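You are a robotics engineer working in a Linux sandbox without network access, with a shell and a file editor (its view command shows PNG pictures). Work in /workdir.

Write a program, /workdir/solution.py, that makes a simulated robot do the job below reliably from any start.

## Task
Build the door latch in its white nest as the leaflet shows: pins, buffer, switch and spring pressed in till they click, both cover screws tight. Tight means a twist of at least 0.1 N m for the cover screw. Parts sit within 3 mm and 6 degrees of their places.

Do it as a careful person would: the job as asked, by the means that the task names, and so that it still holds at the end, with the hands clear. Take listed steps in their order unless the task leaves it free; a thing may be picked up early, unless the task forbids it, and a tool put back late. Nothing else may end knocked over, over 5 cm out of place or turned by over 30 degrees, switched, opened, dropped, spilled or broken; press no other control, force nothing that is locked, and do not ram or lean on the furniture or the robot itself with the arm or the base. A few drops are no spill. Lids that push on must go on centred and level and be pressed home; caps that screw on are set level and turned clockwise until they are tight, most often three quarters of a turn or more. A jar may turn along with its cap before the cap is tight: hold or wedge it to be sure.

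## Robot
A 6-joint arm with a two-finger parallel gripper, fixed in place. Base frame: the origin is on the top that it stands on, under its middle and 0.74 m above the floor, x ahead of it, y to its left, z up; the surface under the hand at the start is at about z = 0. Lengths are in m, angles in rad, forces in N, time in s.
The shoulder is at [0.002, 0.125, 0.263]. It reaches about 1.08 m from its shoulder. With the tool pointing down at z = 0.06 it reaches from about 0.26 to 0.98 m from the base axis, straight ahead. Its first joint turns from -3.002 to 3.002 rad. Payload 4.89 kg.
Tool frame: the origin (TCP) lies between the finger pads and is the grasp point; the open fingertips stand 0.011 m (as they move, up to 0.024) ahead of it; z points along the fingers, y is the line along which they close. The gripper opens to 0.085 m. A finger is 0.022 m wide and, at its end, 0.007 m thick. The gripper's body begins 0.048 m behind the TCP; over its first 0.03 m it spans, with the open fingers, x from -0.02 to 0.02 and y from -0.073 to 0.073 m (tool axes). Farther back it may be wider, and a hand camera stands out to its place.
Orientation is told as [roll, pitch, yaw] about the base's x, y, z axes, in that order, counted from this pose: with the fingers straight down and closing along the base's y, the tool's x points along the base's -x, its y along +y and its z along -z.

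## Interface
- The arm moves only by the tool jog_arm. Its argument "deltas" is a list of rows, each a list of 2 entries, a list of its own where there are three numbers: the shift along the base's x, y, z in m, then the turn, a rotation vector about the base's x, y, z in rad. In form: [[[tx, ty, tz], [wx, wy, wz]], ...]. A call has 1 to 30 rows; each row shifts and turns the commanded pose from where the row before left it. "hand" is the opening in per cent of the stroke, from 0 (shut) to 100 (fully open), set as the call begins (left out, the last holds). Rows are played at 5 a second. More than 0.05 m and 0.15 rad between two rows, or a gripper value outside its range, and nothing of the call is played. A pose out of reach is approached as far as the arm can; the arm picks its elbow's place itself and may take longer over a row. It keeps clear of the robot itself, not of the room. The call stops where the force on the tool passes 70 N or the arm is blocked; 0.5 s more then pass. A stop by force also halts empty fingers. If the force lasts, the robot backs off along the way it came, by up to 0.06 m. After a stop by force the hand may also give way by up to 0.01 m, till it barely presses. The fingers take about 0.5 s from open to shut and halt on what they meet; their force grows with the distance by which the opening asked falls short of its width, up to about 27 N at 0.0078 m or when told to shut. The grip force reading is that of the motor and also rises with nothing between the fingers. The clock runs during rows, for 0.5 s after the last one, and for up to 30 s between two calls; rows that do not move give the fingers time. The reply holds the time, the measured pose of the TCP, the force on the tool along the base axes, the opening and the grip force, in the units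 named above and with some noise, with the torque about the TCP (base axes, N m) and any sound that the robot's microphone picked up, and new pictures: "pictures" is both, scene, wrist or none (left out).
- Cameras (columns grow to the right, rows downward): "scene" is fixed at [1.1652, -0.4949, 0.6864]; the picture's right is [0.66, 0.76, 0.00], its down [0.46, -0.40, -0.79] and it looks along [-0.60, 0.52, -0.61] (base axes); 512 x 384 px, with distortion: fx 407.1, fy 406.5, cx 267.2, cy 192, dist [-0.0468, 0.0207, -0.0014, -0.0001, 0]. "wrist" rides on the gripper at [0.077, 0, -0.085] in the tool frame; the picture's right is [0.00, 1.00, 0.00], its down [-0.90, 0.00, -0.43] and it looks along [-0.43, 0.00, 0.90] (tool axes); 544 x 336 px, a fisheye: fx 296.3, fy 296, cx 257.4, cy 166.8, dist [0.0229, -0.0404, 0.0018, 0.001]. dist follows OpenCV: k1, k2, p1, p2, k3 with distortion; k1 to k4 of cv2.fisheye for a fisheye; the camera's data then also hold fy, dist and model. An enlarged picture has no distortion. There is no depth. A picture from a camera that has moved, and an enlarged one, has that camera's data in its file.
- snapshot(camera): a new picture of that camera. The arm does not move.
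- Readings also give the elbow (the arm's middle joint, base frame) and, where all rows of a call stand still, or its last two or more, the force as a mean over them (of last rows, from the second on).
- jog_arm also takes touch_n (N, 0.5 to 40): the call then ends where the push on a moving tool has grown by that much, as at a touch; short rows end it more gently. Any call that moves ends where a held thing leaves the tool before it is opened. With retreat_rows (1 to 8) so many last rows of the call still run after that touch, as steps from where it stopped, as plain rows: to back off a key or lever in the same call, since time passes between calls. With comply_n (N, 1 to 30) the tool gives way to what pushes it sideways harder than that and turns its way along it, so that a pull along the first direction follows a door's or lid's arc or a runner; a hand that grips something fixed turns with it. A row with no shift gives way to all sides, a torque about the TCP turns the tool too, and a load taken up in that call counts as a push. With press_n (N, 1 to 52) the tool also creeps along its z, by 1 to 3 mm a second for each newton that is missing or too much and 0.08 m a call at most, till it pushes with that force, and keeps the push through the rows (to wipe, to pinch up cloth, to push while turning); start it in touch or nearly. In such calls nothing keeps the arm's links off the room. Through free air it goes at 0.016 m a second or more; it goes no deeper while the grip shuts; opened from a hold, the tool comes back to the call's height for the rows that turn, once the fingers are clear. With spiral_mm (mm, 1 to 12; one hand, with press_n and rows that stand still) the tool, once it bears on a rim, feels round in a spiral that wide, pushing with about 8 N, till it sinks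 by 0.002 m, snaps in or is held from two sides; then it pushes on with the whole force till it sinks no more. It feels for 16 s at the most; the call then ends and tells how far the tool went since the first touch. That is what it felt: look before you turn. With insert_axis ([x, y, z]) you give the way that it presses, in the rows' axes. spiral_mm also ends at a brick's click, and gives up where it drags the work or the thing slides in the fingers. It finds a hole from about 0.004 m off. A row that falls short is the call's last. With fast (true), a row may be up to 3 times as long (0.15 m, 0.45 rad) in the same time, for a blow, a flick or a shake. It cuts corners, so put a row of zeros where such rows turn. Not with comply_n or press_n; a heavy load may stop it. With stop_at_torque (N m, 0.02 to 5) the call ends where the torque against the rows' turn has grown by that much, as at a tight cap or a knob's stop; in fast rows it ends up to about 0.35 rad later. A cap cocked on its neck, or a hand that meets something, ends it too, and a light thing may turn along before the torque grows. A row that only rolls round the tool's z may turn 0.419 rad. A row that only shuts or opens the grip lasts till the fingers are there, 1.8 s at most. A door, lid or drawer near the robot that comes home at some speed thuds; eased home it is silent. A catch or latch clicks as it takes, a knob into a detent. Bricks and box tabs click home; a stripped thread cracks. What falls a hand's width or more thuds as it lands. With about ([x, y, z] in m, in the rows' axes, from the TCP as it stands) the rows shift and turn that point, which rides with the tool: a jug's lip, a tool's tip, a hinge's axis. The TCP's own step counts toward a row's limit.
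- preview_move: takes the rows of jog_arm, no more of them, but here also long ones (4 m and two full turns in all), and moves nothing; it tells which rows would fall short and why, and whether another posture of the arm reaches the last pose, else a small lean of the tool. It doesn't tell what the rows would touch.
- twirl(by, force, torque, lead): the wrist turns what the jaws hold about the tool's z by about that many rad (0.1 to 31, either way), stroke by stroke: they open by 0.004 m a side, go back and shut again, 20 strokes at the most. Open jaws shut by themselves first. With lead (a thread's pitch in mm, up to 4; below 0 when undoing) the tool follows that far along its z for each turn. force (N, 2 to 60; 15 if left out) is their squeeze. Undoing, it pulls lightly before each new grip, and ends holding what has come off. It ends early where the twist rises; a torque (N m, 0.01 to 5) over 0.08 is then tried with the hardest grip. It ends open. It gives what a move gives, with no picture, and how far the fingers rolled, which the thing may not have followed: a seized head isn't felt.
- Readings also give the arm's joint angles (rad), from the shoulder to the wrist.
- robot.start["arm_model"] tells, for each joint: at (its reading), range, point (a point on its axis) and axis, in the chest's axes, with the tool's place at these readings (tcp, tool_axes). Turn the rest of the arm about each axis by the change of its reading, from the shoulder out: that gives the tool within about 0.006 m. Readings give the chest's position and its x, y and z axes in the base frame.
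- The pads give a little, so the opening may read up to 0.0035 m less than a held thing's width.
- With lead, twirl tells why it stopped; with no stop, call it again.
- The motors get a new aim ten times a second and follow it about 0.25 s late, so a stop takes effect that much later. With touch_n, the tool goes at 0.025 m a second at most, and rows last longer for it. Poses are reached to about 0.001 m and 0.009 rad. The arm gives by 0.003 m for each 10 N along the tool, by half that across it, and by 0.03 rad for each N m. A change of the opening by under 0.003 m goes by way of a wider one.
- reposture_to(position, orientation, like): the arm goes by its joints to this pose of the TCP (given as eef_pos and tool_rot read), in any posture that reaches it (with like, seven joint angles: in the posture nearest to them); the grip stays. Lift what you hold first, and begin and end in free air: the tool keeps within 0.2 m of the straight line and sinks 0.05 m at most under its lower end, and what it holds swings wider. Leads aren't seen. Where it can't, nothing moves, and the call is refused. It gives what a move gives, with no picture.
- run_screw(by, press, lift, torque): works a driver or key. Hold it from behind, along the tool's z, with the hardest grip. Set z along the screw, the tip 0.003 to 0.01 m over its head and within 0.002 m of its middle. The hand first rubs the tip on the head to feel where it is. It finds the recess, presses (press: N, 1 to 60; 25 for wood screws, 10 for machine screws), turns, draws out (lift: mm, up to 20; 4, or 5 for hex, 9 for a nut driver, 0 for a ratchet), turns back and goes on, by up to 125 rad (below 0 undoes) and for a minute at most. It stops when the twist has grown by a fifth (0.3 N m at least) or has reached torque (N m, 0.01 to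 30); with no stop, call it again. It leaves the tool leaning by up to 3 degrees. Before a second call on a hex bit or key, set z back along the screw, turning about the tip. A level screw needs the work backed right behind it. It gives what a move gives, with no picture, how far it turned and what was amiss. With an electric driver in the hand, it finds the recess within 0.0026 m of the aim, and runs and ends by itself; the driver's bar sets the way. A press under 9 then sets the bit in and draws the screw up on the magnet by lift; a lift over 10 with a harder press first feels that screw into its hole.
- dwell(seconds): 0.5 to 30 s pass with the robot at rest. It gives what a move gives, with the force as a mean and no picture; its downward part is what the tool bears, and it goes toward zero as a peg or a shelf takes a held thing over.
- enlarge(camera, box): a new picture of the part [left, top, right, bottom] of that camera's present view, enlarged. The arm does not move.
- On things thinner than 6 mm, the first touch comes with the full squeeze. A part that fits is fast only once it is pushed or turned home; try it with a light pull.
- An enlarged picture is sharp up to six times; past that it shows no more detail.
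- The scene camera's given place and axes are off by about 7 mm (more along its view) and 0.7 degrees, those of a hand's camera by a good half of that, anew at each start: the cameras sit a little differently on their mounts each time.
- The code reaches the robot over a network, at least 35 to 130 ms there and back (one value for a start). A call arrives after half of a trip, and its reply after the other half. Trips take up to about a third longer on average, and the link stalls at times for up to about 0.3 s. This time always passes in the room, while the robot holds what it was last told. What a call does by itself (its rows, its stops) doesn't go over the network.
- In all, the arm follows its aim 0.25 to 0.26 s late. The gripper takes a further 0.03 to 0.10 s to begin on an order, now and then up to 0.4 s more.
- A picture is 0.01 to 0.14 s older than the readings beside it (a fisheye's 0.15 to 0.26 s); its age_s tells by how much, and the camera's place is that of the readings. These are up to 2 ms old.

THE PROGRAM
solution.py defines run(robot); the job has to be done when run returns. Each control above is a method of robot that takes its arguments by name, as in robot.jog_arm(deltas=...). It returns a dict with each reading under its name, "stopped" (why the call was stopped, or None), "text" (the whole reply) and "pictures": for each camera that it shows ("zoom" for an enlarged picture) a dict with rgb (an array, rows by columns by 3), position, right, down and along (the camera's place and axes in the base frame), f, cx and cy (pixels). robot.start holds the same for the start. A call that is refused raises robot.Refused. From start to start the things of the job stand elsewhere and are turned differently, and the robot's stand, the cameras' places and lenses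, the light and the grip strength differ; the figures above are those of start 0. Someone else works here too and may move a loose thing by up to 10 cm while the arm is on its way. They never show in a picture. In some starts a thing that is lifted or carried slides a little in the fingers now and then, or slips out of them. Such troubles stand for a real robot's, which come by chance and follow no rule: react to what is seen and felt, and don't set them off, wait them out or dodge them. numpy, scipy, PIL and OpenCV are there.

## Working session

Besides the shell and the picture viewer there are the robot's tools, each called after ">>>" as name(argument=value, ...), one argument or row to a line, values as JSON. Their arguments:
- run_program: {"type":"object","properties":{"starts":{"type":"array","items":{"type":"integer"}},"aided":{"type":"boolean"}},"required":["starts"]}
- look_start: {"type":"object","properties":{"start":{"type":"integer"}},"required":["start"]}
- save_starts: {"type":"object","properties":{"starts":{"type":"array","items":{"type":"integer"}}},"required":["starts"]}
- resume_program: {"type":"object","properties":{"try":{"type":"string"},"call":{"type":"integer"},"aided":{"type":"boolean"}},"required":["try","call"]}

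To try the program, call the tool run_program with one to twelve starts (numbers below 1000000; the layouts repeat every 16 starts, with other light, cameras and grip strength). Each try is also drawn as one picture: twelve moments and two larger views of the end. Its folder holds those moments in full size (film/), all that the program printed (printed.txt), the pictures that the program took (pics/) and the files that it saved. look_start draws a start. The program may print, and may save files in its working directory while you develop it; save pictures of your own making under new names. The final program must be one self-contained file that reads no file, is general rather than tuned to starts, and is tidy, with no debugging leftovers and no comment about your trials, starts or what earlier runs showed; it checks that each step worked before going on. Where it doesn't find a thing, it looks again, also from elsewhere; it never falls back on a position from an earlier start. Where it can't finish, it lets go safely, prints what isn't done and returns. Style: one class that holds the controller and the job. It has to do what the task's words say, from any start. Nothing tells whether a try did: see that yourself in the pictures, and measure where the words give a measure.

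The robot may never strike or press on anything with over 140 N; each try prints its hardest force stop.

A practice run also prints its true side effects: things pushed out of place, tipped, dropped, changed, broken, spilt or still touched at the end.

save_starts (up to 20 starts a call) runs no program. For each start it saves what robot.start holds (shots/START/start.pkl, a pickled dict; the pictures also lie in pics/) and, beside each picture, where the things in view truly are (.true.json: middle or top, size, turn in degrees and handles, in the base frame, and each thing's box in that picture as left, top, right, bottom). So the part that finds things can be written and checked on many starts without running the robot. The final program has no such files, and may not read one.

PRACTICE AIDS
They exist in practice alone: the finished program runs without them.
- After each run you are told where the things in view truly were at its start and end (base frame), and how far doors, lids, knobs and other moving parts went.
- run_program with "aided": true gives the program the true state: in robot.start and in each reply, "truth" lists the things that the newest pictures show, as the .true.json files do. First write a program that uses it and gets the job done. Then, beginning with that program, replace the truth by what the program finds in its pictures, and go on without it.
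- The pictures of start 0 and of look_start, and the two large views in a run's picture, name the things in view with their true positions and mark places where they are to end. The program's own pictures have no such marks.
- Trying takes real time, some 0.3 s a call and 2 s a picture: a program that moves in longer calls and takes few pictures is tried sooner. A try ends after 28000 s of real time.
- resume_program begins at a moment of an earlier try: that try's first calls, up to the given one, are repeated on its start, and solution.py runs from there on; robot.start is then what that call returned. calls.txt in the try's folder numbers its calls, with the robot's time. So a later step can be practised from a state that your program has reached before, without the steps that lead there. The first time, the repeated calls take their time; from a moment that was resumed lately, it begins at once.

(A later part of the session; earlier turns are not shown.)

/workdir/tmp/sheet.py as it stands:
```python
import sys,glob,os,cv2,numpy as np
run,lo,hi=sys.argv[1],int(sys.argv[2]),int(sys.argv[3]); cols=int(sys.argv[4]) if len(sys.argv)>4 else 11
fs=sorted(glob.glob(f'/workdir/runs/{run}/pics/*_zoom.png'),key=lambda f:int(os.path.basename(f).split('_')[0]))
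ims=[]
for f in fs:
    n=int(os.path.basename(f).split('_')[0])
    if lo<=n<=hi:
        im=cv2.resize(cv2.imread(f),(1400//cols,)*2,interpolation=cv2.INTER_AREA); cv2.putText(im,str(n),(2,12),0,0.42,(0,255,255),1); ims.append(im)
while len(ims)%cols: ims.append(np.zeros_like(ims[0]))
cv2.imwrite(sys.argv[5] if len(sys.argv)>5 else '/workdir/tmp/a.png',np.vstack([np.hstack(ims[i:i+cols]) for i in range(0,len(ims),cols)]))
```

```bash
cd /workdir; sed -n 1,420p src/ctrl.py
```

```text
from parts import *

STILL, DOWN = [[0, 0, 0], [0, 0, 0]], [0, 0, -1]
WHOLE_TABLE = [(x * side, 125 * side - 15) for side in (1, -1) for x in (-330, -110, 110, 330)]
TIGHT = 0.22
LOW_THINGS = 58
CERTAIN = 0.62
PATIENCE = 900  # seconds that one step of the leaflet may take
MARGINS = {"leaflet": 9, "tool": 6, "stand": 5, "tray": 1.5, "nest": 0.8}


def middle_of(thing):
    return apply(thing.where, thing.shape.middle)


class Unfinished(Exception):
    """A step that could not be done."""


class Slipped(Exception):
    """The fingers have lost what they held, above the place given."""


class LatchBuilder:
    """Drives the arm and builds the latch."""

    def __init__(self, robot):
        self.robot = robot
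        self.shapes = kit_shapes()
        self.rests = {kind: resting_poses(self.shapes[kind]) for kind in GRIPS}
        self.clicks, self.clicked = 0, False
        self.lost, self.failures, self.misses, self.deadline = None, [], [], np.inf
        self.note(robot.start)
        self.measure_arm(robot.start)
        self.hand_picture = make_view(robot.start["pictures"]["wrist"])
        self.given_mount = inv(self.tool) @ self.hand_picture.cam
        self.mount = self.given_mount.copy()
        self.opening = STROKE
        self.grey = None
        self.fixed = {"stand": self.thing("stand", np.eye(4))}
        self.loose, self.built, self.held = [], [], None

    def thing(self, kind, where, agreement=1.0):
        return Bag(kind=kind, shape=self.shapes[kind], where=where, agreement=agreement, sure=False)

    def known(self):
        return [*self.fixed.values(), *self.built, *self.loose]

    # ----- readings and kinematics -----

    def note(self, reply):
        """Takes the readings of a reply over."""
        self.reply = reply
        self.tool = pose(np.array(reply["eef_pos"]) * 1000)
        self.tool[:3, :3] = Rotation.from_euler("xyz", reply["tool_rot"]).as_matrix() @ FINGERS_DOWN[:3, :3]
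        self.force = np.array(reply["ft_force"], float)
        self.width = reply["width"] * 1000
        heard = reply.get("heard", "")
        clicks = heard.count("snap") + heard.count("click")
        self.clicks += clicks - heard.count("pop")
        self.clicked |= clicks > 0

    def measure_arm(self, start):
        """The lengths of the arm's links, from its model."""
        model = start["arm_model"]
        points = np.array(model["point"]) * 1000 + np.array(start["chest position"]) * 1000
        tcp = (np.array(model["tcp"]) + start["chest position"]) * 1000
        side, out, down = np.array(model["axis"][1]), -np.array(model["axis"][5]), np.array(model["axis"][6])

        def across(v):
            return np.linalg.norm(v - (v @ side) * side)

        self.arm = Bag(foot=points[0], offset=(points[6] - points[0]) @ side, upper=across(points[3] - points[1]),
                       fore=across(points[4] - points[3]), wrist=(points[6] - points[4]) @ out,
                       hand=(tcp - points[4]) @ down)

    def posture(self, tool):
        """The arm, elbow up, with its tool at this pose; None where it does not reach.

        `reach` and `play` tell in mm how far the arm's stretch and its other joints are from their limits;
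        `links` are the arm's pieces as (end, end, radius)."""
        arm = self.arm
        wrist = tool[:3, 3] - arm.hand * tool[:3, 2]
        radius = np.linalg.norm((wrist - arm.foot)[:2])
        if radius < arm.offset + 20:
            return None
        swing = heading(wrist - arm.foot) - np.arcsin(arm.offset / radius)
        out, side = np.array([np.cos(swing), np.sin(swing), 0]), np.array([-np.sin(swing), np.cos(swing), 0])
        link = unit(np.cross(tool[:3, 2], side))
        knuckle = wrist - arm.wrist * link
        r, h = (knuckle - arm.foot) @ out, knuckle[2] - arm.foot[2]
        span = np.hypot(r, h)
        if not (r > 0 and 100 < span < arm.upper + arm.fore):
            return None
        rise = np.arctan2(h, r) + np.arccos((arm.upper ** 2 + span ** 2 - arm.fore ** 2) / (2 * arm.upper * span))
        upper, shift = arm.upper * (np.cos(rise) * out + np.sin(rise) * UP), arm.offset * side
        roll = np.arctan2(np.cross(-link, tool[:3, 0]) @ tool[:3, 2], -link @ tool[:3, 0])
        links = ((wrist, knuckle, 58), (knuckle, knuckle - shift, 58), (knuckle - shift, arm.foot + upper, 72),
                 (arm.foot + shift + upper, arm.foot + shift + 0.4 * upper, 72))
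        to_pole = min(line_gap(POLE, a * (1, 1, 0), b * (1, 1, 0)) - thickness for a, b, thickness in links[1:3])
        reach = min(span - 160, arm.upper + arm.fore - 3 - span, upper @ out + 260, to_pole)
        play = 60 * min(3.03 - abs(roll), 0.98 - abs(tool[:3, 2] @ side), swing + 2.1)
        return Bag(roll=roll, span=span, links=links, reach=reach, play=play, to_pole=to_pole)

    # ----- keeping clear -----

    def obstacles(self, without=None, near=None):
        """Points (x, y, z, margin) on all known things: many of them near a place, and fewer all over.

        The tray has no margin on top, where the fingers must get at the head of a screw in a hole."""
        clouds = []
        for thing in self.known():
            if thing is not without:
                margin = MARGINS.get(thing.kind, 0.0)
                cloud = apply(thing.where, thing.shape.cloud) - (thing.kind == "tray") * margin * UP
                clouds.append(np.column_stack([cloud, np.full(len(cloud), margin)]))
        points = np.vstack(clouds)
        rough = points[(points[:, 2] > LOW_THINGS) | (np.arange(len(points)) % 7 == 0)]
        fine = rough if near is None else points[np.linalg.norm(points[:, :2] - near[:2], axis=1) < 60]
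        return Bag(fine=fine, rough=rough[rough[:, 2] > 8], tall=rough[rough[:, 2] > LOW_THINGS][::3])

    def clearance(self, tool, boxes, obstacles, least=-99.0, reserve=5.0):
        """How far the hand and arm stay from the table and the obstacles; it stops looking below `least`."""
        arm = self.posture(tool)
        if arm is None or min(arm.reach, arm.play) < reserve:
            return -99.0
        up = tool[2, :3]
        gap = min(tool[2, 3] + np.minimum(up * low, up * high)[[0, 2]].sum() - abs(up[1]) * high[1] - 1.5 * margin
                  for low, high, margin in boxes)
        for points, group in ((obstacles.fine, boxes[:2]), (obstacles.rough, boxes[2:])):
            if gap < least:
                return gap
            local = points.copy()
            local[:, :3] = (points[:, :3] - tool[:3, 3]) @ tool[:3, :3]
            local[:, 1] = np.abs(local[:, 1])
            local = local[(local[:, 1] < 100) & (np.abs(local[:, 0]) < 130)]
            gap = min([gap] + [box_gap(local, low, high) - margin for low, high, margin in group])
        if gap < least:
            return gap
        return min([gap] + [min(line_gap(obstacles.tall, a, b), min(a[2], b[2]) - LOW_THINGS) - radius
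                            for a, b, radius in arm.links])

    def hazard(self, tool, boxes, obstacles, least=0.4):
        """What speaks against a pose of the tool; infinite where it is out of reach or too near to something."""
        gap = self.clearance(tool, boxes, obstacles, least)
        if gap < least:
            return np.inf
        arm = self.posture(tool)
        return (4 * np.exp(-gap / 1.2) + 3 * angle_between(tool[:3, 2], -UP) + 0.1 * abs(arm.roll)
                + 2 * max(abs(arm.roll) - 2.5, 0) + max(arm.span - 785, 185 - arm.span, 0) / 20)

    # ----- moving -----

    def jog(self, goals, settle=0, **options):
        """Plays a list of tool poses, each within one row's limits of the one before; False if it was stopped."""
        rows, last = [], self.tool
        for goal in goals:
            rows.append([((goal[:3, 3] - last[:3, 3]) / 1000).tolist(), rotvec(goal @ inv(last)).tolist()])
            last = goal
        rows += [STILL] * settle
        for first in range(0, len(rows), 30):
            self.note(self.robot.jog_arm(deltas=rows[first:first + 30], hand=self.opening / STROKE * 100, **options))
            if self.held and self.width < 1.5:
                under, self.held = (self.tool @ self.held.where)[:3, 3] * (1, 1, 0), None
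                raise Slipped(under)
            if self.reply["stopped"] or "out of reach" in self.reply["text"]:
                return False
        return True

    @staticmethod
    def line(start, goal, step=48.0):
        """Poses along the straight way from start to goal."""
        shift, turn = goal[:3, 3] - start[:3, 3], rotvec(goal @ inv(start))
        count = int(np.ceil(max(np.linalg.norm(shift) / step, np.linalg.norm(turn) / 0.145, 1)))
        return [shifted(turned(start, turn * k / count, start[:3, 3]), shift * k / count) for k in range(1, count + 1)]

    def arc(self, start, goal):
        """Poses from start to goal that swing round the robot's foot and keep the wrist within its range."""
        foot = self.arm.foot * (1, 1, 0)
        ends = []
        for tool in (start, goal):
            state = self.posture(tool)
            roll = state.roll if state else self.reply["joint angles"][-1]
            azimuth = heading(tool[:3, 3] - foot)
            local = flat(0, 0, 0, -azimuth) @ shifted(tool, -foot) @ flat(0, 0, 0, -roll)
            ends.append((azimuth, roll, local))
        (a0, r0, l0), (a1, r1, l1) = ends
        shift, turn = l1[:3, 3] - l0[:3, 3], rotvec(l1 @ inv(l0))
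        for count in itertools.count(max(1, int(abs(r1 - r0 - a1 + a0) / 0.2))):
            goals = [shifted(flat(0, 0, 0, a0 + (a1 - a0) * s) @ shifted(turned(l0, turn * s, l0[:3, 3]), shift * s)
                             @ flat(0, 0, 0, r0 + (r1 - r0) * s), foot) for s in np.linspace(0, 1, count + 1)]
            if all(len(self.line(a, b)) == 1 for a, b in zip(goals, goals[1:])):
                return goals[1:]

    def raised(self, tool, height):
        """The pose lifted to at least this height, and drawn into the arm's reach."""
        tool = shifted(tool, (0, 0, max(height - tool[2, 3], 0)))
        outward = (tool[:3, 3] - self.arm.foot) * (1, 1, 0)
        step = unit(outward) * (10 if np.linalg.norm(outward) < 450 else -10)
        for _ in range(25):
            arm = self.posture(tool)
            if arm and arm.reach > 4:
                break
            tool = shifted(tool, np.cross(UP, 5 * unit(outward)) if arm and arm.to_pole <= 4 else step)
        return tool

    def room(self, tool, obstacles, least=-99.0, reserve=0.0):
        """The clearance of the hand as it is now, and of what it holds."""
        openings = sorted((self.width, self.width if self.held else self.opening))
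        gap = self.clearance(tool, hand_boxes(*openings), obstacles, least, reserve)
        if self.held and gap >= least:
            where, hull = tool @ self.held.where, self.held.shape.hull
            local = np.column_stack([apply(inv(where), obstacles.rough[:, :3]), obstacles.rough[:, 3]])
            gap = min(gap, lowest(self.held.shape, where), box_gap(local, hull.min(0), hull.max(0)))
        return gap

    def route(self, goal):
        """The lowest way to a pose that keeps clear of everything, the more so away from its ends; or None."""
        obstacles = self.obstacles()
        ends = [(end, self.room(end, obstacles) - 1) for end in (self.tool, goal)]

        def clear(tool, slope):
            wanted = np.clip(min(gap + slope * remoteness(tool, end) for end, gap in ends), 0.3, 14)
            return remoteness(tool, self.tool) < 12 or self.room(tool, obstacles, wanted) >= wanted

        for slope, height in itertools.product((0.08, 0), (0, 80, 100, 150, 220, 290, 360)):
            first, last = self.raised(self.tool, height), self.raised(goal, height)
            corners = [self.tool, first, first, *(self.raised(tool, 0) for tool in self.arc(first, last)), last, goal]
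            path = [tool for a, b in zip(corners, corners[1:]) for tool in self.line(a, b)]
            if all(clear(between, slope) for a, b in zip([self.tool] + path, path) for between in self.line(a, b, 20)):
                return path
        return None

    def travel(self, goal):
        """Goes to a pose through free air; False if there is no way, or if it was stopped and has gone back."""
        start, path = self.tool, self.route(goal)
        if path and not self.jog(path, settle=2):
            path = [start] + path
            last = int(np.argmin([remoteness(self.tool, passed) for passed in path]))
            back = path[:max(last, 1)][::-1]
            self.jog(self.line(self.tool, back[0]) + back[1:], settle=2)
            return False
        return bool(path)

    def move(self, goal, tolerance=0.7):
        """Goes straight to a pose till the fingertips, or what they hold, are within the tolerance on each axis."""
        point = self.held.where[:3, 3] if self.held else (0, 0, tip_reach(self.opening))
        for _ in range(14):
            error = np.abs(apply(goal, point) - apply(self.tool, point))
            if np.all(error < tolerance) and np.linalg.norm(rotvec(goal @ inv(self.tool))) < 0.02:
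                break
            if not self.jog(self.line(self.tool, goal, 5), 2, touch_n=6):
                return False
        return True

    def feel(self, goal, force, step=2.5):
        """Goes gently towards a pose till it meets a force; True if it met none."""
        return self.jog(self.line(self.tool, goal, step), 2, touch_n=force)

    def press(self, force, rows=5, **options):
        self.jog([], rows, press_n=force, insert_axis=DOWN, **options)

    def rise(self, height=40):
        self.jog(self.line(self.tool, self.raised(shifted(self.tool, height * UP), 0), 12), settle=2)

    def set_opening(self, opening):
        self.opening = float(np.clip(opening, 0, STROKE))
        self.jog([], settle=3)

    # ----- looking -----

    def look(self, points, margin=8.0):
        """An enlarged picture of the hand camera that holds these points."""
        self.hand_picture.cam = self.tool @ self.mount
        uv = project(self.hand_picture, np.array(points))
        pad = margin * pixels_per_mm(self.hand_picture, np.mean(points, 0))
        h, w = self.hand_picture.rgb.shape[:2]
        half = np.clip(np.ptp(uv, axis=0).max() / 2 + pad, 40, h / 2 - 1)
        centre = np.clip((uv.min(0) + uv.max(0)) / 2, half, (w - 1 - half, h - 1 - half))
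        box = np.round(np.r_[centre - half, centre + half]).astype(int).tolist()
        view = make_view(self.robot.enlarge(camera="wrist", box=box)["pictures"]["zoom"])
        view.tool = view.cam @ inv(self.given_mount)
        view.tool[:3, 3] = self.tool[:3, 3]
        view.cam = view.tool @ self.mount
        view.tone = None if self.grey is None else tones(view, self.grey)
        opening = self.held.width if self.held else self.width
        finger = flat(0, opening / 2, tip_reach(opening)) @ LEAFLET_UP
        view.screens = [(self.shapes["finger"], view.tool @ side @ finger) for side in spun(np.eye(4), 2)]
        return view

    def aim(self, target, distance, azimuth, tilt, rise=0.1, aside=0.0):
        """The tool's pose from which the camera sees a point `tilt` off the vertical, `rise` above its middle."""
        along = self.mount[:3, 2]
        squint = np.arctan2(-along[0], along[2]) - rise
        tool = flat(0, 0, 0, azimuth) @ pose(turn=(0, squint - tilt, 0)) @ FINGERS_DOWN
        ray = np.array([np.cos(azimuth) * np.sin(tilt), np.sin(azimuth) * np.sin(tilt), -np.cos(tilt)])
        return shifted(tool, np.asarray(target) - distance * ray - apply(tool, self.mount[:3, 3]) + aside * tool[:3, 1])

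    def go_to_see(self, target, distance, tilts=(0.35, 0.1, 0.6, 0.85), azimuth=None, avoid=(), **aiming):
        """Brings the camera to where it has a free view of a point, from another side than the views to avoid."""
        obstacles = self.obstacles()
        outward = heading(target - self.arm.foot)
        options = []
        for rank, tilt in enumerate(tilts):
            for side in outward + np.radians(np.arange(-180, 180, 20)):
                tool = self.aim(target, distance, side, tilt, **aiming)
                eye = apply(tool, self.mount[:3, 3])
                if self.room(tool, obstacles, 15, 5) < 15:
                    continue
                arm = self.posture(tool)
                cost = rank + max(arm.span - 770, 260 - arm.span, 0) / 30 + 0.3 * abs(arm.roll)
                cost += 0 if azimuth is None else 2 * abs(wrap(side - azimuth))
                cost += 20 * sum(max(0.55 - angle_between(eye - target, view.cam[:3, 3] - target), 0) for view in avoid)
                cost += 10 * (line_gap(obstacles.rough, eye, target + 45 * unit(eye - target)) < 10)
                options.append((cost, tool))
        return any(self.travel(tool) for _, tool in sorted(options, key=first_of)[:6])

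    # ----- finding the fixed things -----

    def maps(self, views, hue):
        return [(view, likeness(tones(view, table_colour([view]) if view.tool is None else self.grey), hue))
                for view in views]

    def find_nest(self):
        """Finds the nest in the scene camera's picture, and then from above."""
        scene = make_view(self.robot.start["pictures"]["scene"])
        for _ in range(3):
            rough = locate(self.maps([scene], None), patch(70, 47, NEST_TOP), rim(98, 75, NEST_TOP), self.arm.foot,
                           1100, 8, np.radians(np.arange(0, 180, 7.5)))[1][:3, 3]
            self.jog(self.line(self.tool, self.raised(self.tool, 340)))
            if self.go_to_see(rough, 440, (0.05, 0.25, 0.45), rise=0.2):
                view = self.look([rough], 130)
                found = [fit(self.shapes["nest"], where, [view], (3, 3, 8, 1e-4, 1e-4, 0.1), (4, 3, 2, 1.5, 1))
                         for _, where in match(self.shapes["nest"], spun(np.eye(4), 120), [view], rough, 70, 1.5)[:6]]
                best = max(found, key=agreement_of)
                if best.agreement > 0.5:
                    self.fixed["nest"] = self.thing("nest", shifted(best.where, (0, 0, -best.where[2, 3])))
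                    return scene, view
            scene = make_view(self.robot.snapshot(camera="scene")["pictures"]["scene"])
        raise Unfinished("the nest was not found")

    def overview(self, spots):
        """Pictures from high above of these places in the nest's frame."""
        views = []
        for spot in spots:
            centre = apply(self.fixed["nest"].where, (*spot, 0))
            if np.linalg.norm((centre - self.arm.foot)[:2]) > 110 and self.go_to_see(
                    centre, 450, (0.05, 0.2, 0.35, 0.5, 0.65), rise=0.2):
                views.append(self.look([centre], 160))
        return views

    def find_furniture(self, views):
        """Finds the leaflet, the tray and the screwdriver in its block, all of which the arm must spare."""
        nest, close = self.fixed["nest"].where, [view for view in views if view.tool is not None]

        def sheet(half, foot):
            return np.array([(x, z * 135 / 265 - 96.5, z) for z in range(40, 250, 40) for x in (-half, half)]
                            + [(x, foot * 135 / 265 - 96.5, max(foot, 0)) for x in np.linspace(-half, half, 14)])

        found = {}
        paper = [(view, cv2.morphologyEx(white, cv2.MORPH_CLOSE, np.ones((int(view.f[0] / 15),) * 2, np.uint8)))
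                 for view, white in self.maps(views, None)]
        score, where = locate(paper, sheet(203, 8), sheet(222, -24), nest[:3, 3], 600, 5, np.radians(range(0, 360, 2)))
        found["leaflet"] = score, [where @ LEAFLET_UP]
        score, where = locate(self.maps(close, HUES["tray"]), patch(78, 38, TRAY_TOP), rim(92, 52, TRAY_TOP),
                              nest[:3, 3], 500, 4, np.radians(np.arange(0, 180, 5)))
        found["tray"] = score, [where, where @ flat(0, 0, 0, np.pi)]
        score, where = locate(self.maps(views, HUES["tool"]), np.vstack([patch(15, 15, z) for z in (130, 170, 210)]),
                              rim(34, 34, 170), nest[:3, 3], 600, 5, [0])
        where = locate(self.maps(close, HUES["block"]), rim(46, 29, 69), rim(62, 44, 70), where[:3, 3], 25, 2.5,
                       np.radians(np.arange(0, 180, 4)))[1]
        found["tool"] = score, [where]
        for kind, (score, poses) in found.items():
            if score > 0.2:
                fits = [fit(self.shapes[kind], where, close, (9, 9, 1e-3, 1e-5, 1e-5, 0.06), (12, 8, 6, 4, 3, 2, 1.5))
                        for where in poses]
                self.fixed[kind] = self.thing(kind, max(fits, key=agreement_of).where)

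    def calibrate(self, views):
        """Looks at the nest from several sides and works out its pose and how the camera really sits."""
        nest = self.fixed["nest"]
        centre = apply(nest.where, (0, 0, NEST_TOP))
        outward, close = heading(centre - self.arm.foot), []
        for azimuth, aside, tilt in ((-1.5, 0, 0.35), (0, 95, 0.3), (0, -95, 0.3), (1.5, 0, 0.55)):
            if self.go_to_see(centre, 230, (tilt, 0.15), outward + azimuth, aside=aside):
                close.append(self.look(apply(nest.where, rim(78, 55, NEST_TOP)), 6))
        best, dice = None, np.random.default_rng(0)
        for attempt in range(24):
            guess = self.given_mount @ pose(dice.normal(0, 5, 3) * (attempt > 1))
            found = fit_with_camera(nest.shape, nest.where @ flat(0, 0, 0, np.pi * attempt), views + close, guess,
                                    self.given_mount, (30, 30, 0.2, 1e-5, 1e-5, 0.3))
            best = max(best or found, found, key=agreement_of)
            if attempt > 2 and attempt % 2 and best.agreement > 0.8:
                break
        if len(close) < 3 or best.agreement < 0.6:
            raise Unfinished("the nest was not seen well enough")
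        nest.where, self.mount = best.where, best.mount
        for view in views + close:
            self.remount(view)

    def remount(self, view):
        view.cam = view.tool @ self.mount

    # ----- finding the parts -----

    def mask(self, views, things, margin=3.5):
        """Takes these things and the fingers out of the pictures' free parts; of those to lie on, only the edges."""
        for view in views:
            taken = [silhouette(view, shape, where, 3) for shape, where in view.screens]
            for thing in things:
                if thing.kind in ("nest", "tray") or thing.kind in FACES and any(thing is t for t in self.built):
                    taken.append(drawn_edges(view, thing.shape, thing.where, margin, self.supports(thing)))
                else:
                    taken.append(silhouette(view, thing.shape, thing.where, margin - 0.5 + MARGINS.get(thing.kind, 0)))
            view.free = 1 - np.any(taken, 0).astype(np.float32)

    def floors(self, centre, reach=5):
        """The heights of the surfaces that a thing near this point may lie on."""
        points = plan_grid(pose(centre), reach, reach, reach / 2).reshape(-1, 3)
        levels = np.zeros(len(points))
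```

```bash
cd /workdir; sed -n 686,955p src/ctrl.py
```

```text
        if views and effort < 2 and kind in FACES and all(thing.kind != kind for thing in self.loose):
            self.mask(views, [thing for thing in self.known() if thing.agreement > CERTAIN or thing.kind not in SHANKS])
            self.suspect(kind, busiest_place(views, centre, 120, self.shapes[kind].radius))

    def suspect(self, kind, centre):
        """Notes a part of this kind at a place where there is something that has not been made out."""
        self.loose.append(self.thing(kind, pose(centre - self.shapes[kind].middle), 0))

    def examine(self, guess, kind, doubt, earlier):
        """Looks closely, from other sides than before, at what may be a part of this kind; gives it, or None.

        A fit that agrees less than `doubt` is thought over."""
        centre, radius, views = middle_of(guess), guess.shape.radius, []
        plain = kind in FACES and 0.65 < guess.agreement <= 1 and self.floors(centre, radius)[-1] == 0
        for _ in range(1 if plain else 2):
            if self.go_to_see(centre, 175 + radius, avoid=views + earlier):
                views.append(self.look([centre], radius + (20 if 0 < guess.agreement <= 1 else 35)))
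        earlier[:] = views
        self.loose = [thing for thing in self.loose if views or thing is not guess]
        self.update(views, [kind])

        def here():
            return [thing for thing in self.loose if np.linalg.norm((middle_of(thing) - centre)[:2]) < 15]

        if kind in SHANKS:
            vague = all(thing.kind != kind and thing.agreement < CERTAIN for thing in here()) and (
                here() or guess.agreement > 1)
        else:
            vague = all(thing.kind != kind for thing in self.loose)
        if vague and self.colour_share(kind, views, guess.where) > 0.5:
            self.suspect(kind, middle_of(here()[0]) if kind in SHANKS and here() else centre)
        for thing in here():
            if thing.kind == kind and thing.agreement < doubt:
                vars(thing).update(vars(self.reconsider(thing, views)))
            if thing.kind == kind and thing.sure and self.missed(thing) < 6:
                self.loose = [other for other in self.loose if other is thing or not self.phantom(other, thing)]
                return thing
        refuted = [thing for thing in here() if thing.kind == kind or not thing.sure]
        self.loose = [thing for thing in self.loose if not any(thing is other for other in refuted)]
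        return None

    def phantom(self, thing, part):
        """Whether a doubtful small thing is explained by a part that has been made out, or by the latch."""
        gap = np.linalg.norm((apply(part.where, part.shape.cloud) - middle_of(thing))[:, :2], axis=1).min()
        return thing.kind in SHANKS and thing.agreement < CERTAIN and (gap < 4 or self.on_nest(middle_of(thing)))

    def missed(self, part):
        """How often the fingers have failed to get hold of a part where it lies."""
        return sum(np.linalg.norm(middle_of(part) - place) < 6 for place in self.misses)

    def find(self, kind, doubt):
        """A loose part of this kind, seen from close by; one that lies on the nest comes first."""
        effort, near, earlier, refuted = 0, None, [], []
        if self.lost is not None:
            self.loose.append(self.thing(kind, self.lost, 3))
            self.lost = None

        def promise(thing):
            return thing.agreement + thing.sure + 0.3 * (thing.kind == kind) + 1.5 * self.on_nest(middle_of(thing))

        def worth_a_look(thing):
            looks = sum(np.linalg.norm((middle_of(thing) - place)[:2]) < 10 for place in refuted)
            return looks < 2 and (thing.kind == kind or {kind, thing.kind} == {"pin", "screw"} and not thing.sure)

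        while len(refuted) < 24 and self.reply["clock"] < self.deadline:
            options = list(filter(worth_a_look, self.loose))
            if options:
                guess = max(options, key=promise)
                part = self.examine(guess, kind, doubt, earlier)
                if part:
                    return part
                refuted.append(middle_of(guess))
                near = middle_of(guess) if guess.kind == kind and (near is None or guess.agreement > 0.55) else near
            else:
                effort = max(effort, near is None)
                if effort == 5:
                    break
                self.search(kind, near, effort)
                effort += 1
        raise Unfinished(f"no {kind} was found that could be gripped")

    # ----- taking and carrying -----

    def plan(self, part, targets, options, short=0.0):
        """The best of these holds with which the part can be picked up and brought to one of the target poses.

        Where the fingers have no room there, they may stop `short` above it.  For a part that is hard to get at,
        they may go into the margin round its neighbours."""
        spins = spun(np.eye(4), 24 if part.shape.round else 1)
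        own = np.column_stack([part.shape.cloud, np.zeros(len(part.shape.cloud))])
        best, rooms, margin = Bag(cost=np.inf), {}, 0.4 - 0.4 * min(self.missed(part), 4)

        def hazard(tool, boxes, least=0.4):
            key = tuple((apply(tool, (0, 0, 15))[:2] / 25).round())
            if key not in rooms:
                rooms[key] = self.obstacles(part, np.array(key) * 25)
            failed = sum(remoteness(tool, bad) < 30 for bad in self.failures)
            return self.hazard(tool, boxes, rooms[key], least) + 3 * failed

        for hold in options:
            if hold.cost > best.cost - 1:
                break
            tools = [tool for tool in (part.where @ spin @ hold.tool for spin in spins)
                     if tool[2, 2] < -0.3 and abs(tool[2, 1]) < 0.45]
            if not tools:
                continue
            local = np.column_stack([apply(inv(hold.tool), own[:, :3]), own[:, 3]])
            local[:, 1] = np.abs(local[:, 1])
            boxes = hand_boxes(hold.width + 2, hold.width + 6)
            if any(box_gap(local, low, high + 0.6 * UP) < 0.6 for low, high, _ in boxes):
                continue
            picks = [(hazard(tool, hand_boxes(hold.width, hold.width + spare), margin) + more, spare, tool)
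                     for tool in tools for spare, more in ((9, 0), (5, 0.6))]
            cost, spare, pick = min(picks, key=first_of)
            if hold.cost + cost < best.cost:
                boxes = hand_boxes(hold.width, hold.width + hold.spare)
                places = [(hazard(shifted(target, height * UP) @ hold.tool, boxes) + 1.5 * (height > 0), target)
                          for target in targets for height in {0, short}]
                more, target = min(places, key=first_of)
                cost += hold.cost + more
                if cost < best.cost:
                    best = Bag(cost=cost, hold=hold, pick=pick, opening=hold.width + spare, target=target)
        return best if best.cost < np.inf else None

    def pick(self, part, plan):
        """Takes a last look at the part, grips it and lifts it; True if it is in the hand."""
        self.opening = plan.opening
        self.failures.append(plan.pick)
        self.misses.append(middle_of(part))
        back = unit(UP - plan.pick[2, 1] * plan.pick[:3, 1])
        if not self.travel(self.raised(shifted(plan.pick, 42 * back), 0)):
            return False
        view = self.look(apply(part.where, part.shape.hull))
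        seen = self.best_fit(part.kind, [part.where], [view], (1, 1, *ON_TABLE[2:]))
        if seen.agreement < 0.45:
            return False
        grasp = seen.where @ inv(part.where) @ plan.pick
        if part.shape.round and abs(part.where[2, 2]) > 0.99:
            grasp = shifted(plan.pick, (seen.where - part.where)[:3, 3])
        if not (self.move(shifted(grasp, 28 * back), 2) and self.close_on(part.kind, grasp, plan.hold)):
            self.jog(self.line(self.tool, self.raised(shifted(self.tool, 40 * back), 0), 12), settle=2)
            return False
        self.failures.pop()
        self.misses.pop()
        self.loose = [thing for thing in self.loose if thing is not part]
        self.rise(36)
        return True

    def close_on(self, kind, grasp, hold):
        """Lowers the open fingers round a thing and shuts them; True if they hold something of the right width."""
        opening = self.opening
        if not (self.feel(grasp, 4, 5) and self.move(grasp, (0.6, 0.6, 0.45))):
            if (self.tool - grasp)[2, 3] > 1.3:
                return False
            self.jog([shifted(self.tool, 1.5 * UP)], settle=2)
        if hold.width > 5:
            self.set_opening(hold.width - 1.5)
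        self.set_opening(0)
        if self.width < 2 or abs(self.width - hold.width) > hold.slack:
            self.set_opening(opening)
            return False
        miss = (inv(self.tool) @ grasp)[:3, 3] * (1, 0, 1)
        self.held = Bag(kind=kind, shape=self.shapes[kind], where=shifted(inv(hold.tool), miss), width=hold.width,
                        spare=hold.spare, origin=grasp @ inv(hold.tool), meant=inv(hold.tool))
        return True

    def look_at_hold(self, gauged=False):
        """Finds how the thing sits in the fingers, in which it may have swung or, unless just `gauged`, slid.

        A picture hardly shows the depth of a small thing, so each trial slides it one way only, and is doubted."""
        held = self.held
        shape, large = held.shape, held.kind not in SMALL
        view = self.look(apply(self.tool @ held.where, shape.points), 10)
        pads, swings = (0, 0, tip_reach(held.width) - 5), np.array((0, -1, 1, -2, 2)) * min(0.14, 5 / shape.radius)
        down = np.arctan2(-self.tool[2, 0], -self.tool[2, 2])
        slides = [(0.1, np.pi / 2, 0)]
        if not gauged:
            slides += [(0.1, down, length) for length in (0, 3, -3, 6, 9, 12)]
            slides += [(0.25, down + np.pi / 2, length) for length in (3, -3, 6, -6, 9, -9)]
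        best = Bag(score=-1, agreement=0)
        for (doubt, way, length), swing in [((0, np.pi / 2, 0), 0), *itertools.product(slides, swings)]:
            axes = pose(turn=(0, way, 0))
            guess = shifted(turned(held.where, (0, swing, 0), pads), length * axes[:3, 2])
            slack = (1.5 if large and length else 0.17, 0.5, 1.5, 0.015, 0.04, 0.015)
            found = fit(shape, view.tool @ guess, [view], slack, (2,) * bool(doubt) + REACHES[1:], view.tool @ axes)
            across = np.linalg.norm(np.cross(axes[:3, 2], unit(self.mount[:3, 3] - pads)))
            found.score = found.agreement - doubt * (0.4 if large else max(1, 0.5 / (across + 0.01)))
            best = max(best, found, key=lambda item: item.score)
            if best.agreement > 0.85:
                break
        if best.agreement < 0.55 and held.kind in FACES:
            drooping = shaken(shape, view.tool @ held.where, [view], [apply(inv(held.where), pads)])
            best = max(best, drooping, key=agreement_of)
        if best.agreement > 0.4:
            held.where = inv(view.tool) @ best.where
        return best.agreement

    def carrying(self, target, height):
        """The tool's pose that holds the thing this high over its target."""
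        return shifted(target, height * UP) @ inv(self.held.where)

    def height_over(self, target):
        return (self.tool @ self.held.where)[2, 3] - target[2, 3]

    def lean(self):
        return angle_between((self.tool @ self.held.where)[:3, 2], UP)

    def release(self):
        """Lets go and draws the hand up."""
        opening, self.lost, self.held = self.width + self.held.spare, self.tool @ self.held.where, None
        self.set_opening(opening)
        self.rise()

    def set_down(self, targets):
        """Sets the held part down at the handiest of these poses on the table, or else on whatever is under it."""
        obstacles, boxes = self.obstacles(), hand_boxes(self.width, self.width + self.held.spare)
        for target in sorted(targets, key=lambda where: self.hazard(self.carrying(where, 2), boxes, obstacles))[:3]:
            if self.travel(self.carrying(target, 20)):
                break
        self.feel(shifted(self.tool, -(lowest(self.held.shape, self.tool @ self.held.where) + 6) * UP), 3)
        self.release()

    def free_spot(self, part=None):
        """A place on the table in easy reach, with room all round, and beyond it for a leaning hand."""
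        spots = plan_grid(self.fixed["nest"].where @ flat(0, -30), 270, 180, 30).reshape(-1, 3)
        taken = self.obstacles(part)
        room = cKDTree(taken.fine[:, :2]).query(spots[:, :2])[0]
        beyond = cKDTree(taken.tall[:, :2]).query((spots + 200 * unit(spots))[:, :2])[0]
        stretch = np.abs(np.linalg.norm(spots, axis=1) - 480)
        return spots[np.argmax(np.minimum(room, 110) + np.minimum(beyond, 170) - stretch / 6)]

    def laid_out(self, shape, attitude, spot):
        """Poses in which a shape, turned like this, touches the table at a spot, with its foot to the robot."""
        poses = [shifted(where, (*(spot - apply(where, shape.middle))[:2], -lowest(shape, where)))
                 for where in spun(attitude, 12)]
        return [where for where in poses
                if abs(where[2, 2]) > 0.9 or abs(wrap(heading(where[:3, 2]) - heading(spot))) < 0.6]

    def put_aside(self):
        """Sets the held part down in the open, as it lay before."""
        self.rise()
        self.set_down(self.laid_out(self.held.shape, self.held.origin, self.free_spot()))

    def restage(self, part):
        """Moves a part that cannot go to its place as it lies into the open, and sets it as upright as can be."""
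        spot, shape = self.free_spot(part), part.shape
        least = part.where[2, 2] + (0.1 if np.linalg.norm(middle_of(part) - spot) < 50 else -0.3)
        ways = [(rest, holds(part.kind)) for rest in self.rests[part.kind][shape.round:]
                if rest[2, 2] > least and not 0.35 < rest[2, 2] < 0.95]
        if part.kind in FACES and part.where[2, 2] < -0.7:
            axes = [part.where[:3, :3] @ (np.cos(angle), np.sin(angle), 0) * (1, 1, 0)
                    for grip in GRIPS[part.kind] if grip.foot for angle in grip.angles]
            ways[:0] = [(pose(turn=angle * unit(axis)) @ part.where, holds(part.kind))
                        for angle in (2, 1.8) for axis in axes]
        if least > part.where[2, 2]:
            axis = unit(np.cross(part.where[:3, 2] + 0.01 * part.where[:3, 1], UP))
            ways += [(pose(turn=angle * axis) @ part.where, rough_holds(part)) for angle in (1.5, 1.1)]
        for attitude, options in ways + [(part.where, rough_holds(part))]:
            targets = [where @ spin for where in self.laid_out(shape, attitude, spot)
                       for spin in spun(np.eye(4), 4 if shape.round else 1)]
            plan = self.plan(part, targets, options)
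            if plan:
                if self.pick(part, plan):
                    self.set_down([plan.target])
                return
        self.misses += [middle_of(part)] * 2

    # ----- building -----

    def taken(self, step, target):
```

```bash
cd /workdir; sed -n 75,82p runs/048_start127/trace.txt | cut -c1-240; ls runs/048_start127 runs/048_start127/pics | head -60; cat tmp/off.py; cat src/dev.py
```

```text
[139 298s] MARK find spring real 658 cpu 89
[145 315s] examine spring 0.67 [977. 327.   7.] -> 0.76 cpu2
[145 315s] find spring 982.78 321.41 0.35 /-4.4 -11.0 -43.4; 0.76 t12 None cpu2
[145 315s] plan spring 1 (21.1, '-8.30 -8.98 33.79 /-100.8 -100.8 -41.8;', 35.2) 
[145 315s] travel failed 959.66 330.99 72.92 /-143.4 -68.9 -66.9;
[145 315s] pick False 0.2 
[145 315s] MARK find spring real 680 cpu 92
[151 334s] reconsider spring 2 0.76 -> 0.76 982.63 321.29 0.36 /-4.4 -11.0 -43.2; cpu7
runs/048_start127:
calls.txt
film
film.png
log.pkl
pics
printed.txt
solution.py
trace.txt

runs/048_start127/pics:
000_scene.json
000_scene.png
000_wrist.json
000_wrist.png
003_zoom.json
003_zoom.png
006_zoom.json
006_zoom.png
009_zoom.json
009_zoom.png
011_zoom.json
011_zoom.png
014_zoom.json
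014_zoom.png
017_zoom.json
017_zoom.png
020_zoom.json
020_zoom.png
022_zoom.json
022_zoom.png
025_zoom.json
025_zoom.png
028_zoom.json
028_zoom.png
030_zoom.json
030_zoom.png
033_zoom.json
033_zoom.png
035_zoom.json
035_zoom.png
038_zoom.json
038_zoom.png
040_zoom.json
040_zoom.png
043_zoom.json
043_zoom.png
046_zoom.json
046_zoom.png
057_zoom.json
057_zoom.png
064_zoom.json
064_zoom.png
067_zoom.json
067_zoom.png
069_zoom.json
069_zoom.png
072_zoom.json
072_zoom.png
080_zoom.json
"""Offline replay of a final run's pictures."""
import sys,glob,os,json,pickle,cv2,numpy as np
sys.path.insert(0,'/workdir/src')
from ctrl import *
def fmt(m): return ' '.join(f'{x:.1f}' for x in m[:3,3])+' /'+' '.join(f'{x:.1f}' for x in np.degrees(rotvec(m)))
class Fake:
    def __init__(s,start): s.start=start
class Off(LatchBuilder):
    def __init__(s,run,start):
        s.dir=f'/workdir/runs/{run}/pics'
        s.nums=sorted(int(os.path.basename(f).split('_')[0]) for f in glob.glob(s.dir+'/*_zoom.png'))
        LatchBuilder.__init__(s,Fake(pickle.load(open(f'/workdir/shots/{start}/start.pkl','rb'))))
        s.queue=list(s.nums)
    def jog(s,goals,settle=0,**k):
        if goals: s.tool=goals[-1]
        return True
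    def view(s,n,opening=None):
        pic=json.load(open(f'{s.dir}/{n:03d}_zoom.json')); pic['rgb']=cv2.imread(f'{s.dir}/{n:03d}_zoom.png')[...,::-1]
        view=make_view(pic); view.tool=view.cam@inv(s.given_mount); view.cam=view.tool@s.mount
        view.tone=None if s.grey is None else tones(view,s.grey)
        opening=s.width if opening is None else opening
        finger = flat(0, opening / 2, tip_reach(opening)) @ LEAFLET_UP
        view.screens = [(s.shapes["finger"], view.tool @ side @ finger) for side in spun(np.eye(4), 2)]
        view.n=n
        return view
    def look(s,points,margin=8): return s.view(s.queue.pop(0))
def surveyed(run,start):
    f=f'/workdir/tmp/off_{start}.pkl'; b=Off(run,start)
    if os.path.exists(f):
        S=pickle.load(open(f,'rb')); b.mount,b.grey=S['mount'],S['grey']
        b.fixed={k:b.thing(k,w) for k,w in S['fixed'].items()}
        b.loose=[b.thing(*t) for t in S['loose']]
    else:
        b.survey()
        pickle.dump(dict(mount=b.mount,grey=b.grey,fixed={k:t.where for k,t in b.fixed.items()},loose=[(t.kind,t.where,t.agreement) for t in b.loose]),open(f,'wb'))
    return b
if __name__=='__main__':
    b=surveyed(sys.argv[1],sys.argv[2]); print(sys.argv[2],b.queue[:2],fmt(b.fixed['nest'].where),[(t.kind,round(t.agreement,2),middle_of(t).round()) for t in b.loose if t.kind=='screw'])
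import pickle,time,traceback,os
class Spy:
    def __init__(s,robot):
        s.r=robot; s.start=robot.start; s.Refused=robot.Refused; s.n=0; s.f=open('trace.txt','w'); s.truth=robot.start.get('truth'); s.clock=0; s.calls=[]
    def say(s,*a):
        s.f.write(f'[{s.n} {s.clock:.0f}s] '+' '.join(str(x) for x in a)+'\n'); s.f.flush()
    def __getattr__(s,name):
        def call(**k):
            r=getattr(s.r,name)(**k); s.n+=1; s.clock=r.get('clock',s.clock)
            if r.get('truth'): s.truth=r['truth']
            skip=('clock','eef_pos','tool_rot','ft_force','torque','width','grasp_force','joint angles','elbow','chest','mean force','joints allow','stops so far')
            extra=[l for l in r['text'].split('\n') if l and not l.startswith(skip)] if name not in('enlarge','snapshot') else []
            s.calls.append((s.n,name,k,{a:b for a,b in r.items() if a not in('pictures','truth')}))
            if extra or r.get('stopped'): s.say('   ',name,{a:(round(b,2) if isinstance(b,float) else b) for a,b in k.items() if a not in('deltas','hand')},'|',' / '.join(extra)[:300],'F',r.get('ft_force'),'w',r.get('width'))
            return r
        return call
def fmt(m):
    return ' '.join(f'{x:.2f}' for x in m[:3,3])+' /'+' '.join(f'{x:.1f}' for x in np.degrees(rotvec(m)))+';'
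class Dev(LatchBuilder):
    def __init__(s,robot):
        s.spy=Spy(robot); s.say=s.spy.say; s.views=[]; s.t0=time.time(); s.tag=''; s.marks={}
        s.resumed=robot.start.get('clock',9)>1
        if s.resumed:
            L=pickle.load(open(RESUME[0],'rb')); s.spy.start=L['start']; s.spy.n=RESUME[1]
        LatchBuilder.__init__(s,s.spy)
        if s.resumed:
            S=L['marks'][RESUME[1]]
            for k,v in pickle.loads(S['all']).items(): setattr(s,k,v)
            s.mount=S['mount']
            for t in [*s.fixed.values(),*s.loose,*s.built]+([s.held] if s.held else []): t.shape=s.shapes[t.kind]
            s.jog([],settle=1)
    def look(s,*a,**k):
        v=LatchBuilder.look(s,*a,**k)
        s.views.append(dict(n=s.spy.n,tag=s.tag,jpg=cv2.imencode('.png',v.rgb)[1],cam=v.cam,tool=v.tool,f=v.f,c=v.c,width=s.held.width if s.held else s.width,truth=s.spy.truth,held=s.held and (s.held.kind,s.held.where.copy())))
        return v
    def state(s):
        things=[*s.fixed.values(),*s.loose,*s.built]+([s.held] if s.held else [])
        for t in things: t.shape=None
        blob=pickle.dumps({k:v for k,v in vars(s).items() if k not in('spy','say','views','t0','marks','robot','shapes','rests','reply','resumed','hand_picture')})
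        for t in things: t.shape=s.shapes[t.kind]
        return dict(all=blob,mount=s.mount,given=s.given_mount,arm=s.arm,grey=s.grey,fixed={k:t.where for k,t in s.fixed.items()},loose=[(t.kind,t.where,t.agreement,t.sure) for t in s.loose],built=[(t.kind,t.where) for t in s.built],n=s.spy.n)
    def mark(s,name):
        s.marks[s.spy.n]=s.state(); s.say('MARK',name,f'real {time.time()-s.t0:.0f} cpu {time.process_time():.0f}')
    def save(s):
        pickle.dump(dict(views=s.views,marks=s.marks,state=s.state(),start=s.robot.start,calls=s.spy.calls),open('log.pkl','wb'))
    def world(s):
        return ' '.join(f"{t.kind}:{t.agreement:.2f}{'!' if t.sure else ''}"+(f"(t{np.degrees(angle_between(t.where[:3,2],UP)):.0f})" if t.where[2,2]<0.99 else '') for t in s.loose)
    def true(s,kind,near):
        name={'driver':'screwdriver'}.get(kind,kind)
        T=[t for t in s.spy.truth or [] if name in t['name']]
        if not T: return None
        t=min(T,key=lambda t:np.linalg.norm(np.array(t['centre'])[:2]*1000-near[:2]))
        return {k:t[k] for k in t if k in('centre','foot_top_z','yaw','tilt')}
def logged(name,before=None,after=None):
    def f(s,*a,**k):
        t=time.process_time(); b=before(s,*a,**k) if before else ''
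        try: r=getattr(LatchBuilder,name)(s,*a,**k)
        except Unfinished as e:
            s.say(name,'UNFINISHED',e); raise
        except Slipped as e:
            s.say(name,'SLIPPED',e.args[0].round(),fmt(s.tool)); raise
        s.say(name,*(after(s,r,b,*a,**k) if after else [r]),f'cpu{time.process_time()-t:.0f}' if time.process_time()-t>1.5 else '')
        return r
    setattr(Dev,name,f)
def tip(s): return fmt(s.tool@s.held.where) if s.held else 'EMPTY'
logged('survey',after=lambda s,r,b:[fmt(s.fixed['nest'].where),list(s.fixed),s.world()])
logged('search',lambda s,*a:s.mark('search'),after=lambda s,r,b,kind,near,effort:[kind,effort,s.world()])
logged('reconsider',after=lambda s,r,b,thing,views:[thing.kind,len(views),round(thing.agreement,2),'->',round(r.agreement,2),fmt(r.where)])
logged('find',lambda s,kind,d:s.mark('find '+kind),lambda s,r,b,kind,d:[kind,fmt(r.where),round(r.agreement,2),f't{np.degrees(angle_between(r.where[:3,2],UP)):.0f}',s.true(kind,r.where[:3,3])])
logged('examine',after=lambda s,r,b,guess,kind,*a:[guess.kind,round(guess.agreement,2),middle_of(guess).round(),'->',r and round(r.agreement,2)])
logged('plan',after=lambda s,p,b,part,targets,o,short=0:[part.kind,len(targets),p and (round(float(p.cost),1),fmt(p.hold.tool),p.opening)])
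logged('pick',after=lambda s,r,b,part,plan:[r,round(s.width,1)])
logged('close_on',after=lambda s,r,b,kind,grasp,hold:[r,round(s.width,1),hold.width,fmt(inv(grasp)@s.tool)])
logged('look_at_hold',lambda s,**k:s.held.where.copy(),lambda s,r,w,**k:[fmt(pose(-w[:3,3])@s.held.where@inv(w)@pose(w[:3,3])),round(r,2)])
logged('lower',after=lambda s,r,b,step,target:[r,s.held and fmt(inv(target)@s.tool@s.held.where),s.force,s.clicked])
logged('press_home',after=lambda s,r,b,*a:[round(r,2),s.clicked])
logged('inspect',after=lambda s,r,b,kind,target,heights:[r is not None and fmt(inv(target)@r),s.true(kind,target[:3,3])])
for n in 'set_in restage set_down put_aside take_driver return_driver drive sits'.split(): logged(n)
logged('free_turn',after=lambda s,r,b,t:[fmt(r[0]),round(r[1],2)])
logged('find_block',after=lambda s,r,b:[r,'tool' in s.fixed and (fmt(s.fixed['tool'].where),s.true('driver',s.fixed['tool'].where[:3,3]))])
logged('gauge_tip',after=lambda s,r,b,spot:[fmt(s.held.where)])
logged('engage',after=lambda s,r,b,first,level:[round(r,2),'level',round(level,2),fmt(inv(first)@s.tool@s.held.where),s.force])
logged('stroke',after=lambda s,r,b,first,span:[r,fmt(inv(first)@s.tool@s.held.where),round(s.swept(first),2),round(s.twist(),3),s.force])
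logged('install',after=lambda s,r,b,step:['DONE',step.kind,f'real {time.time()-s.t0:.0f} cpu {time.process_time():.0f}'])
_travel=LatchBuilder.travel
def travel(s,goal):
    r=_travel(s,goal)
    if not r: s.say('travel failed',fmt(goal))
    return r
Dev.travel=travel
def move(s,goal,tolerance=0.7):
    n=s.spy.n; r=LatchBuilder.move(s,goal,tolerance)
    if s.spy.n-n>7 or not r: s.say('move',r,s.spy.n-n,tolerance)
    return r
Dev.move=move
```

```bash
cd /workdir; export OMP_NUM_THREADS=1 OPENBLAS_NUM_THREADS=1; python3 tmp/sheet.py 048_start127 140 152 3 2>&1 | tail -2; sed -n 955,1132p src/ctrl.py
```

```text
    def taken(self, step, target):
        """Whether the held part is on its guide."""
        return step.clicks and self.clicked or self.height_over(target) < step.taken

    def lower(self, step, target):
        """Carries the held part over its place and presses it down gently; True if its guide has taken it."""
        for _ in range(3):
            if not self.travel(self.carrying(target, step.entry + 14)):
                return False
            self.look_at_hold()
            if self.lean() > 0.25 or not -1.25 < self.width - self.held.width < 2.5:
                return False
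            tolerance = 0.4 if step.kind in SMALL else 0.9
            if self.move(self.carrying(target, step.entry + 2.5), (tolerance, tolerance, 1.2)):
                self.press(step.push, 3 + int(step.entry / 3))
                if not self.taken(step, target):
                    self.press(7, 3, spiral_mm=2.5)
                if self.taken(step, target):
                    return True
            self.rise(step.entry + 14 - self.height_over(target))
        return False

    def free_turn(self, target):
        """The longest clockwise turn that the hand is free to give the held thing: its first pose and its angle."""
        obstacles = self.obstacles(near=target[:3, 3])
        boxes = hand_boxes(self.held.width, self.held.width + self.held.spare)
        spins = [target @ spin for spin in spun(np.eye(4), 24)][::-1]
        free = [self.clearance(self.carrying(spin, 0), boxes, obstacles) > 0.4 for spin in spins]
        runs = [list(itertools.takewhile(lambda k: free[k % 24], range(first, first + 19))) for first in range(24)]
        run = max(runs, key=len) or [23]
        return spins[run[0]], np.radians(15) * (len(run) - 1)

    def helix(self, start, angle, step, lead=0.0):
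        """The tool's poses as the held thing turns clockwise about its own foot, and sinks by `lead` in a turn.

        The steps are shorter for a leaning hand, which the whole arm must swing round."""
        foot, step = (start @ self.held.where)[:3, 3], step / (1 + 4 * angle_between(start[:3, 2], -UP))
        return [shifted(turned(start, -part * UP, foot), -part / (2 * np.pi) * lead * UP)
                for part in np.linspace(0, angle, int(abs(angle) / step) + 2)[1:]]

    def press_home(self, part, step):
        """Presses on a part with the fingertips; gives how far it stands above its place."""
        self.opening = step.straddle
        boxes = hand_boxes(step.straddle, step.straddle)
        top = apply(part.where, step.top) + tip_reach(step.straddle) * UP
        obstacles = self.obstacles(part, top)

        def merit(tool):
            return min(self.clearance(tool, boxes, obstacles), 3) - np.linalg.norm(rotvec(tool @ inv(self.tool))) / 9

        tool = max((shifted(spin, top) for spin in spun(FINGERS_DOWN, 24)), key=merit)
        if not self.travel(shifted(tool, 32 * UP)):
            return np.inf
        self.move(shifted(tool, 14 * UP))
        self.feel(shifted(tool, -3 * UP), 4)
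        self.press(15 if step.clicks else 6, 6)
        excess = self.tool[2, 3] - tool[2, 3]
        self.rise()
        return excess

    def inspect(self, kind, target, heights):
        """Looks for a part on its guide, at about these heights over its place; gives its pose, or None."""
        shape, others = self.shapes[kind], [(t.shape, t.where) for t in self.built if t.where is not target]
        guesses = [shifted(target, height * UP) @ flat(0, 0, 0, turn)
                   for height in heights for turn in ((0,) if shape.round else (0, 0.1, -0.1))]
        views = [self.look(apply(target, shape.hull), 10)]
        while True:
            fits = [fit(shape, where, views, (0.5, 0.5, 1, 0.02, 0.02, 1e-3 if shape.round else 0.06), others=others)
                    for where in guesses]
            found = max(fits, key=lambda item: item.agreement + 0.04 * (item is fits[0]))
            off = inv(target) @ found.where
            seen = found.agreement > 0.5 and np.linalg.norm(off[:2, 3]) < 2.5
            if seen and abs(heading(off[:3, 0])) < 0.04 or len(views) == 3 or not self.go_to_see(
                    apply(target, shape.middle), 175 + shape.radius, (0.35, 0.1), avoid=views):
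                return found.where if seen else None
            views.append(self.look(apply(target, shape.hull), 10))

    def sits(self, step, target, home):
        """Checks a part that has been let go at its place, and presses it home unless it is known to be there."""
        part = self.thing(step.kind, target)
        for presses in range(3):
            home = self.clicked if step.clicks else home
            where = self.inspect(step.kind, target, (0,) if home else np.arange(0, step.taken + 4, 2))
            if where is None and self.clicks <= len(self.snapped()):
                return False
            self.lost = target if where is None else where
            turn = 0 if part.shape.round else heading((inv(target) @ self.lost)[:3, 0])
            if abs(turn) > step.play and not (step.clicks and home):
                return False
            if home or step.kind == "screw":
                part.where, self.lost = target @ flat(0, 0, 0, turn), None
                self.built.append(part)
                return True
            home = presses < 2 and abs(self.press_home(part, step)) < 1.2
        return False

    def snapped(self):
        """The built parts that are held by a click, each with its step."""
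        return [(part, step) for part, step in zip(self.built, STEPS) if step.clicks]

    def secure(self):
        """Presses on the parts that had clicked in, the last one first, while one of them has popped out."""
        parts = self.snapped()
        for part, step in parts[::-1]:
            if self.clicks < len(parts):
                self.press_home(part, step)
        if self.clicks < len(parts):
            raise Unfinished("a part that has popped out would not click in again")
        self.clicks = len(parts)

    def set_in(self, step, target):
        """Sets the held part into its place and makes sure that it sits; True if it does."""
        self.clicked = False
        target, span = self.free_turn(target) if step.kind == "screw" else (target, 0)
        try:
            if not self.lower(step, target):
                self.put_aside()
                return False
            if span:
                self.jog(self.helix(self.tool, span, 0.145), 2, press_n=3, insert_axis=DOWN)
            elif step.clicks and step.kind != "switch" and not self.clicked:
                self.press(10)
                if not self.clicked:
                    self.press(10, 3, spiral_mm=2.5)
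            home = self.height_over(target) < 1 and self.lean() < 0.045
            self.release()
        except Slipped as slip:
            if np.linalg.norm((slip.args[0] - target[:3, 3])[:2]) > 70:
                raise
            self.rise()
            home, self.lost = False, target
        return self.sits(step, shifted(target, -span / (2 * np.pi) * PITCH * UP), home)

    def claw_askew(self):
        """Whether the claw, the last part built, has turned into the way of the pawl's hook."""
        claw, step = self.built[-1], STEPS[len(self.built) - 1]
        where = self.inspect(claw.kind, claw.where, (0,))
        return where is not None and heading((inv(self.seat(step)) @ where)[:3, 0]) < -step.play

    def mend(self, redo):
        """Puts the held part aside and presses popped parts in again; with `redo`, sets the last part in anew."""
        kind = self.held.kind
        self.put_aside()
        self.loose.append(self.thing(kind, self.lost))
        self.secure()
        self.lost = self.built.pop().where if redo else None
        if redo:
            self.install(STEPS[len(self.built)])

    def install(self, step):
        """Does one step of the leaflet, and begins it again wherever the part gets away."""
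        seats = [self.seat(step) @ spin for spin in spun(np.eye(4), 24 if self.shapes[step.kind].round else 1)]
        options = switch_holds() if step.kind == "switch" else [h for h in holds(step.kind) if h.tool[2, 2] < 0]
        self.failures, self.misses, self.deadline = [], [], self.reply["clock"] + PATIENCE
        blocked = False
        for attempt in range(12):
            part = self.find(step.kind, 0.8 if attempt else 0.66)
            plan = self.plan(part, seats, options, step.short)
            try:
                if plan is None:
                    self.restage(part)
                elif not self.pick(part, plan):
                    continue
                elif blocked or self.clicks < len(self.snapped()):
                    self.mend(blocked)
                    blocked = False
                elif self.set_in(step, plan.target):
                    return self.secure()
                else:
                    self.failures.append(plan.target @ plan.hold.tool)
                    blocked = step.kind == "pawl" and self.claw_askew()
            except Slipped as slip:
                self.rise()
                self.search(step.kind, slip.args[0], 0)
        raise Unfinished(f"the {step.kind} would not go in")

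    # ----- the screwdriver -----
```

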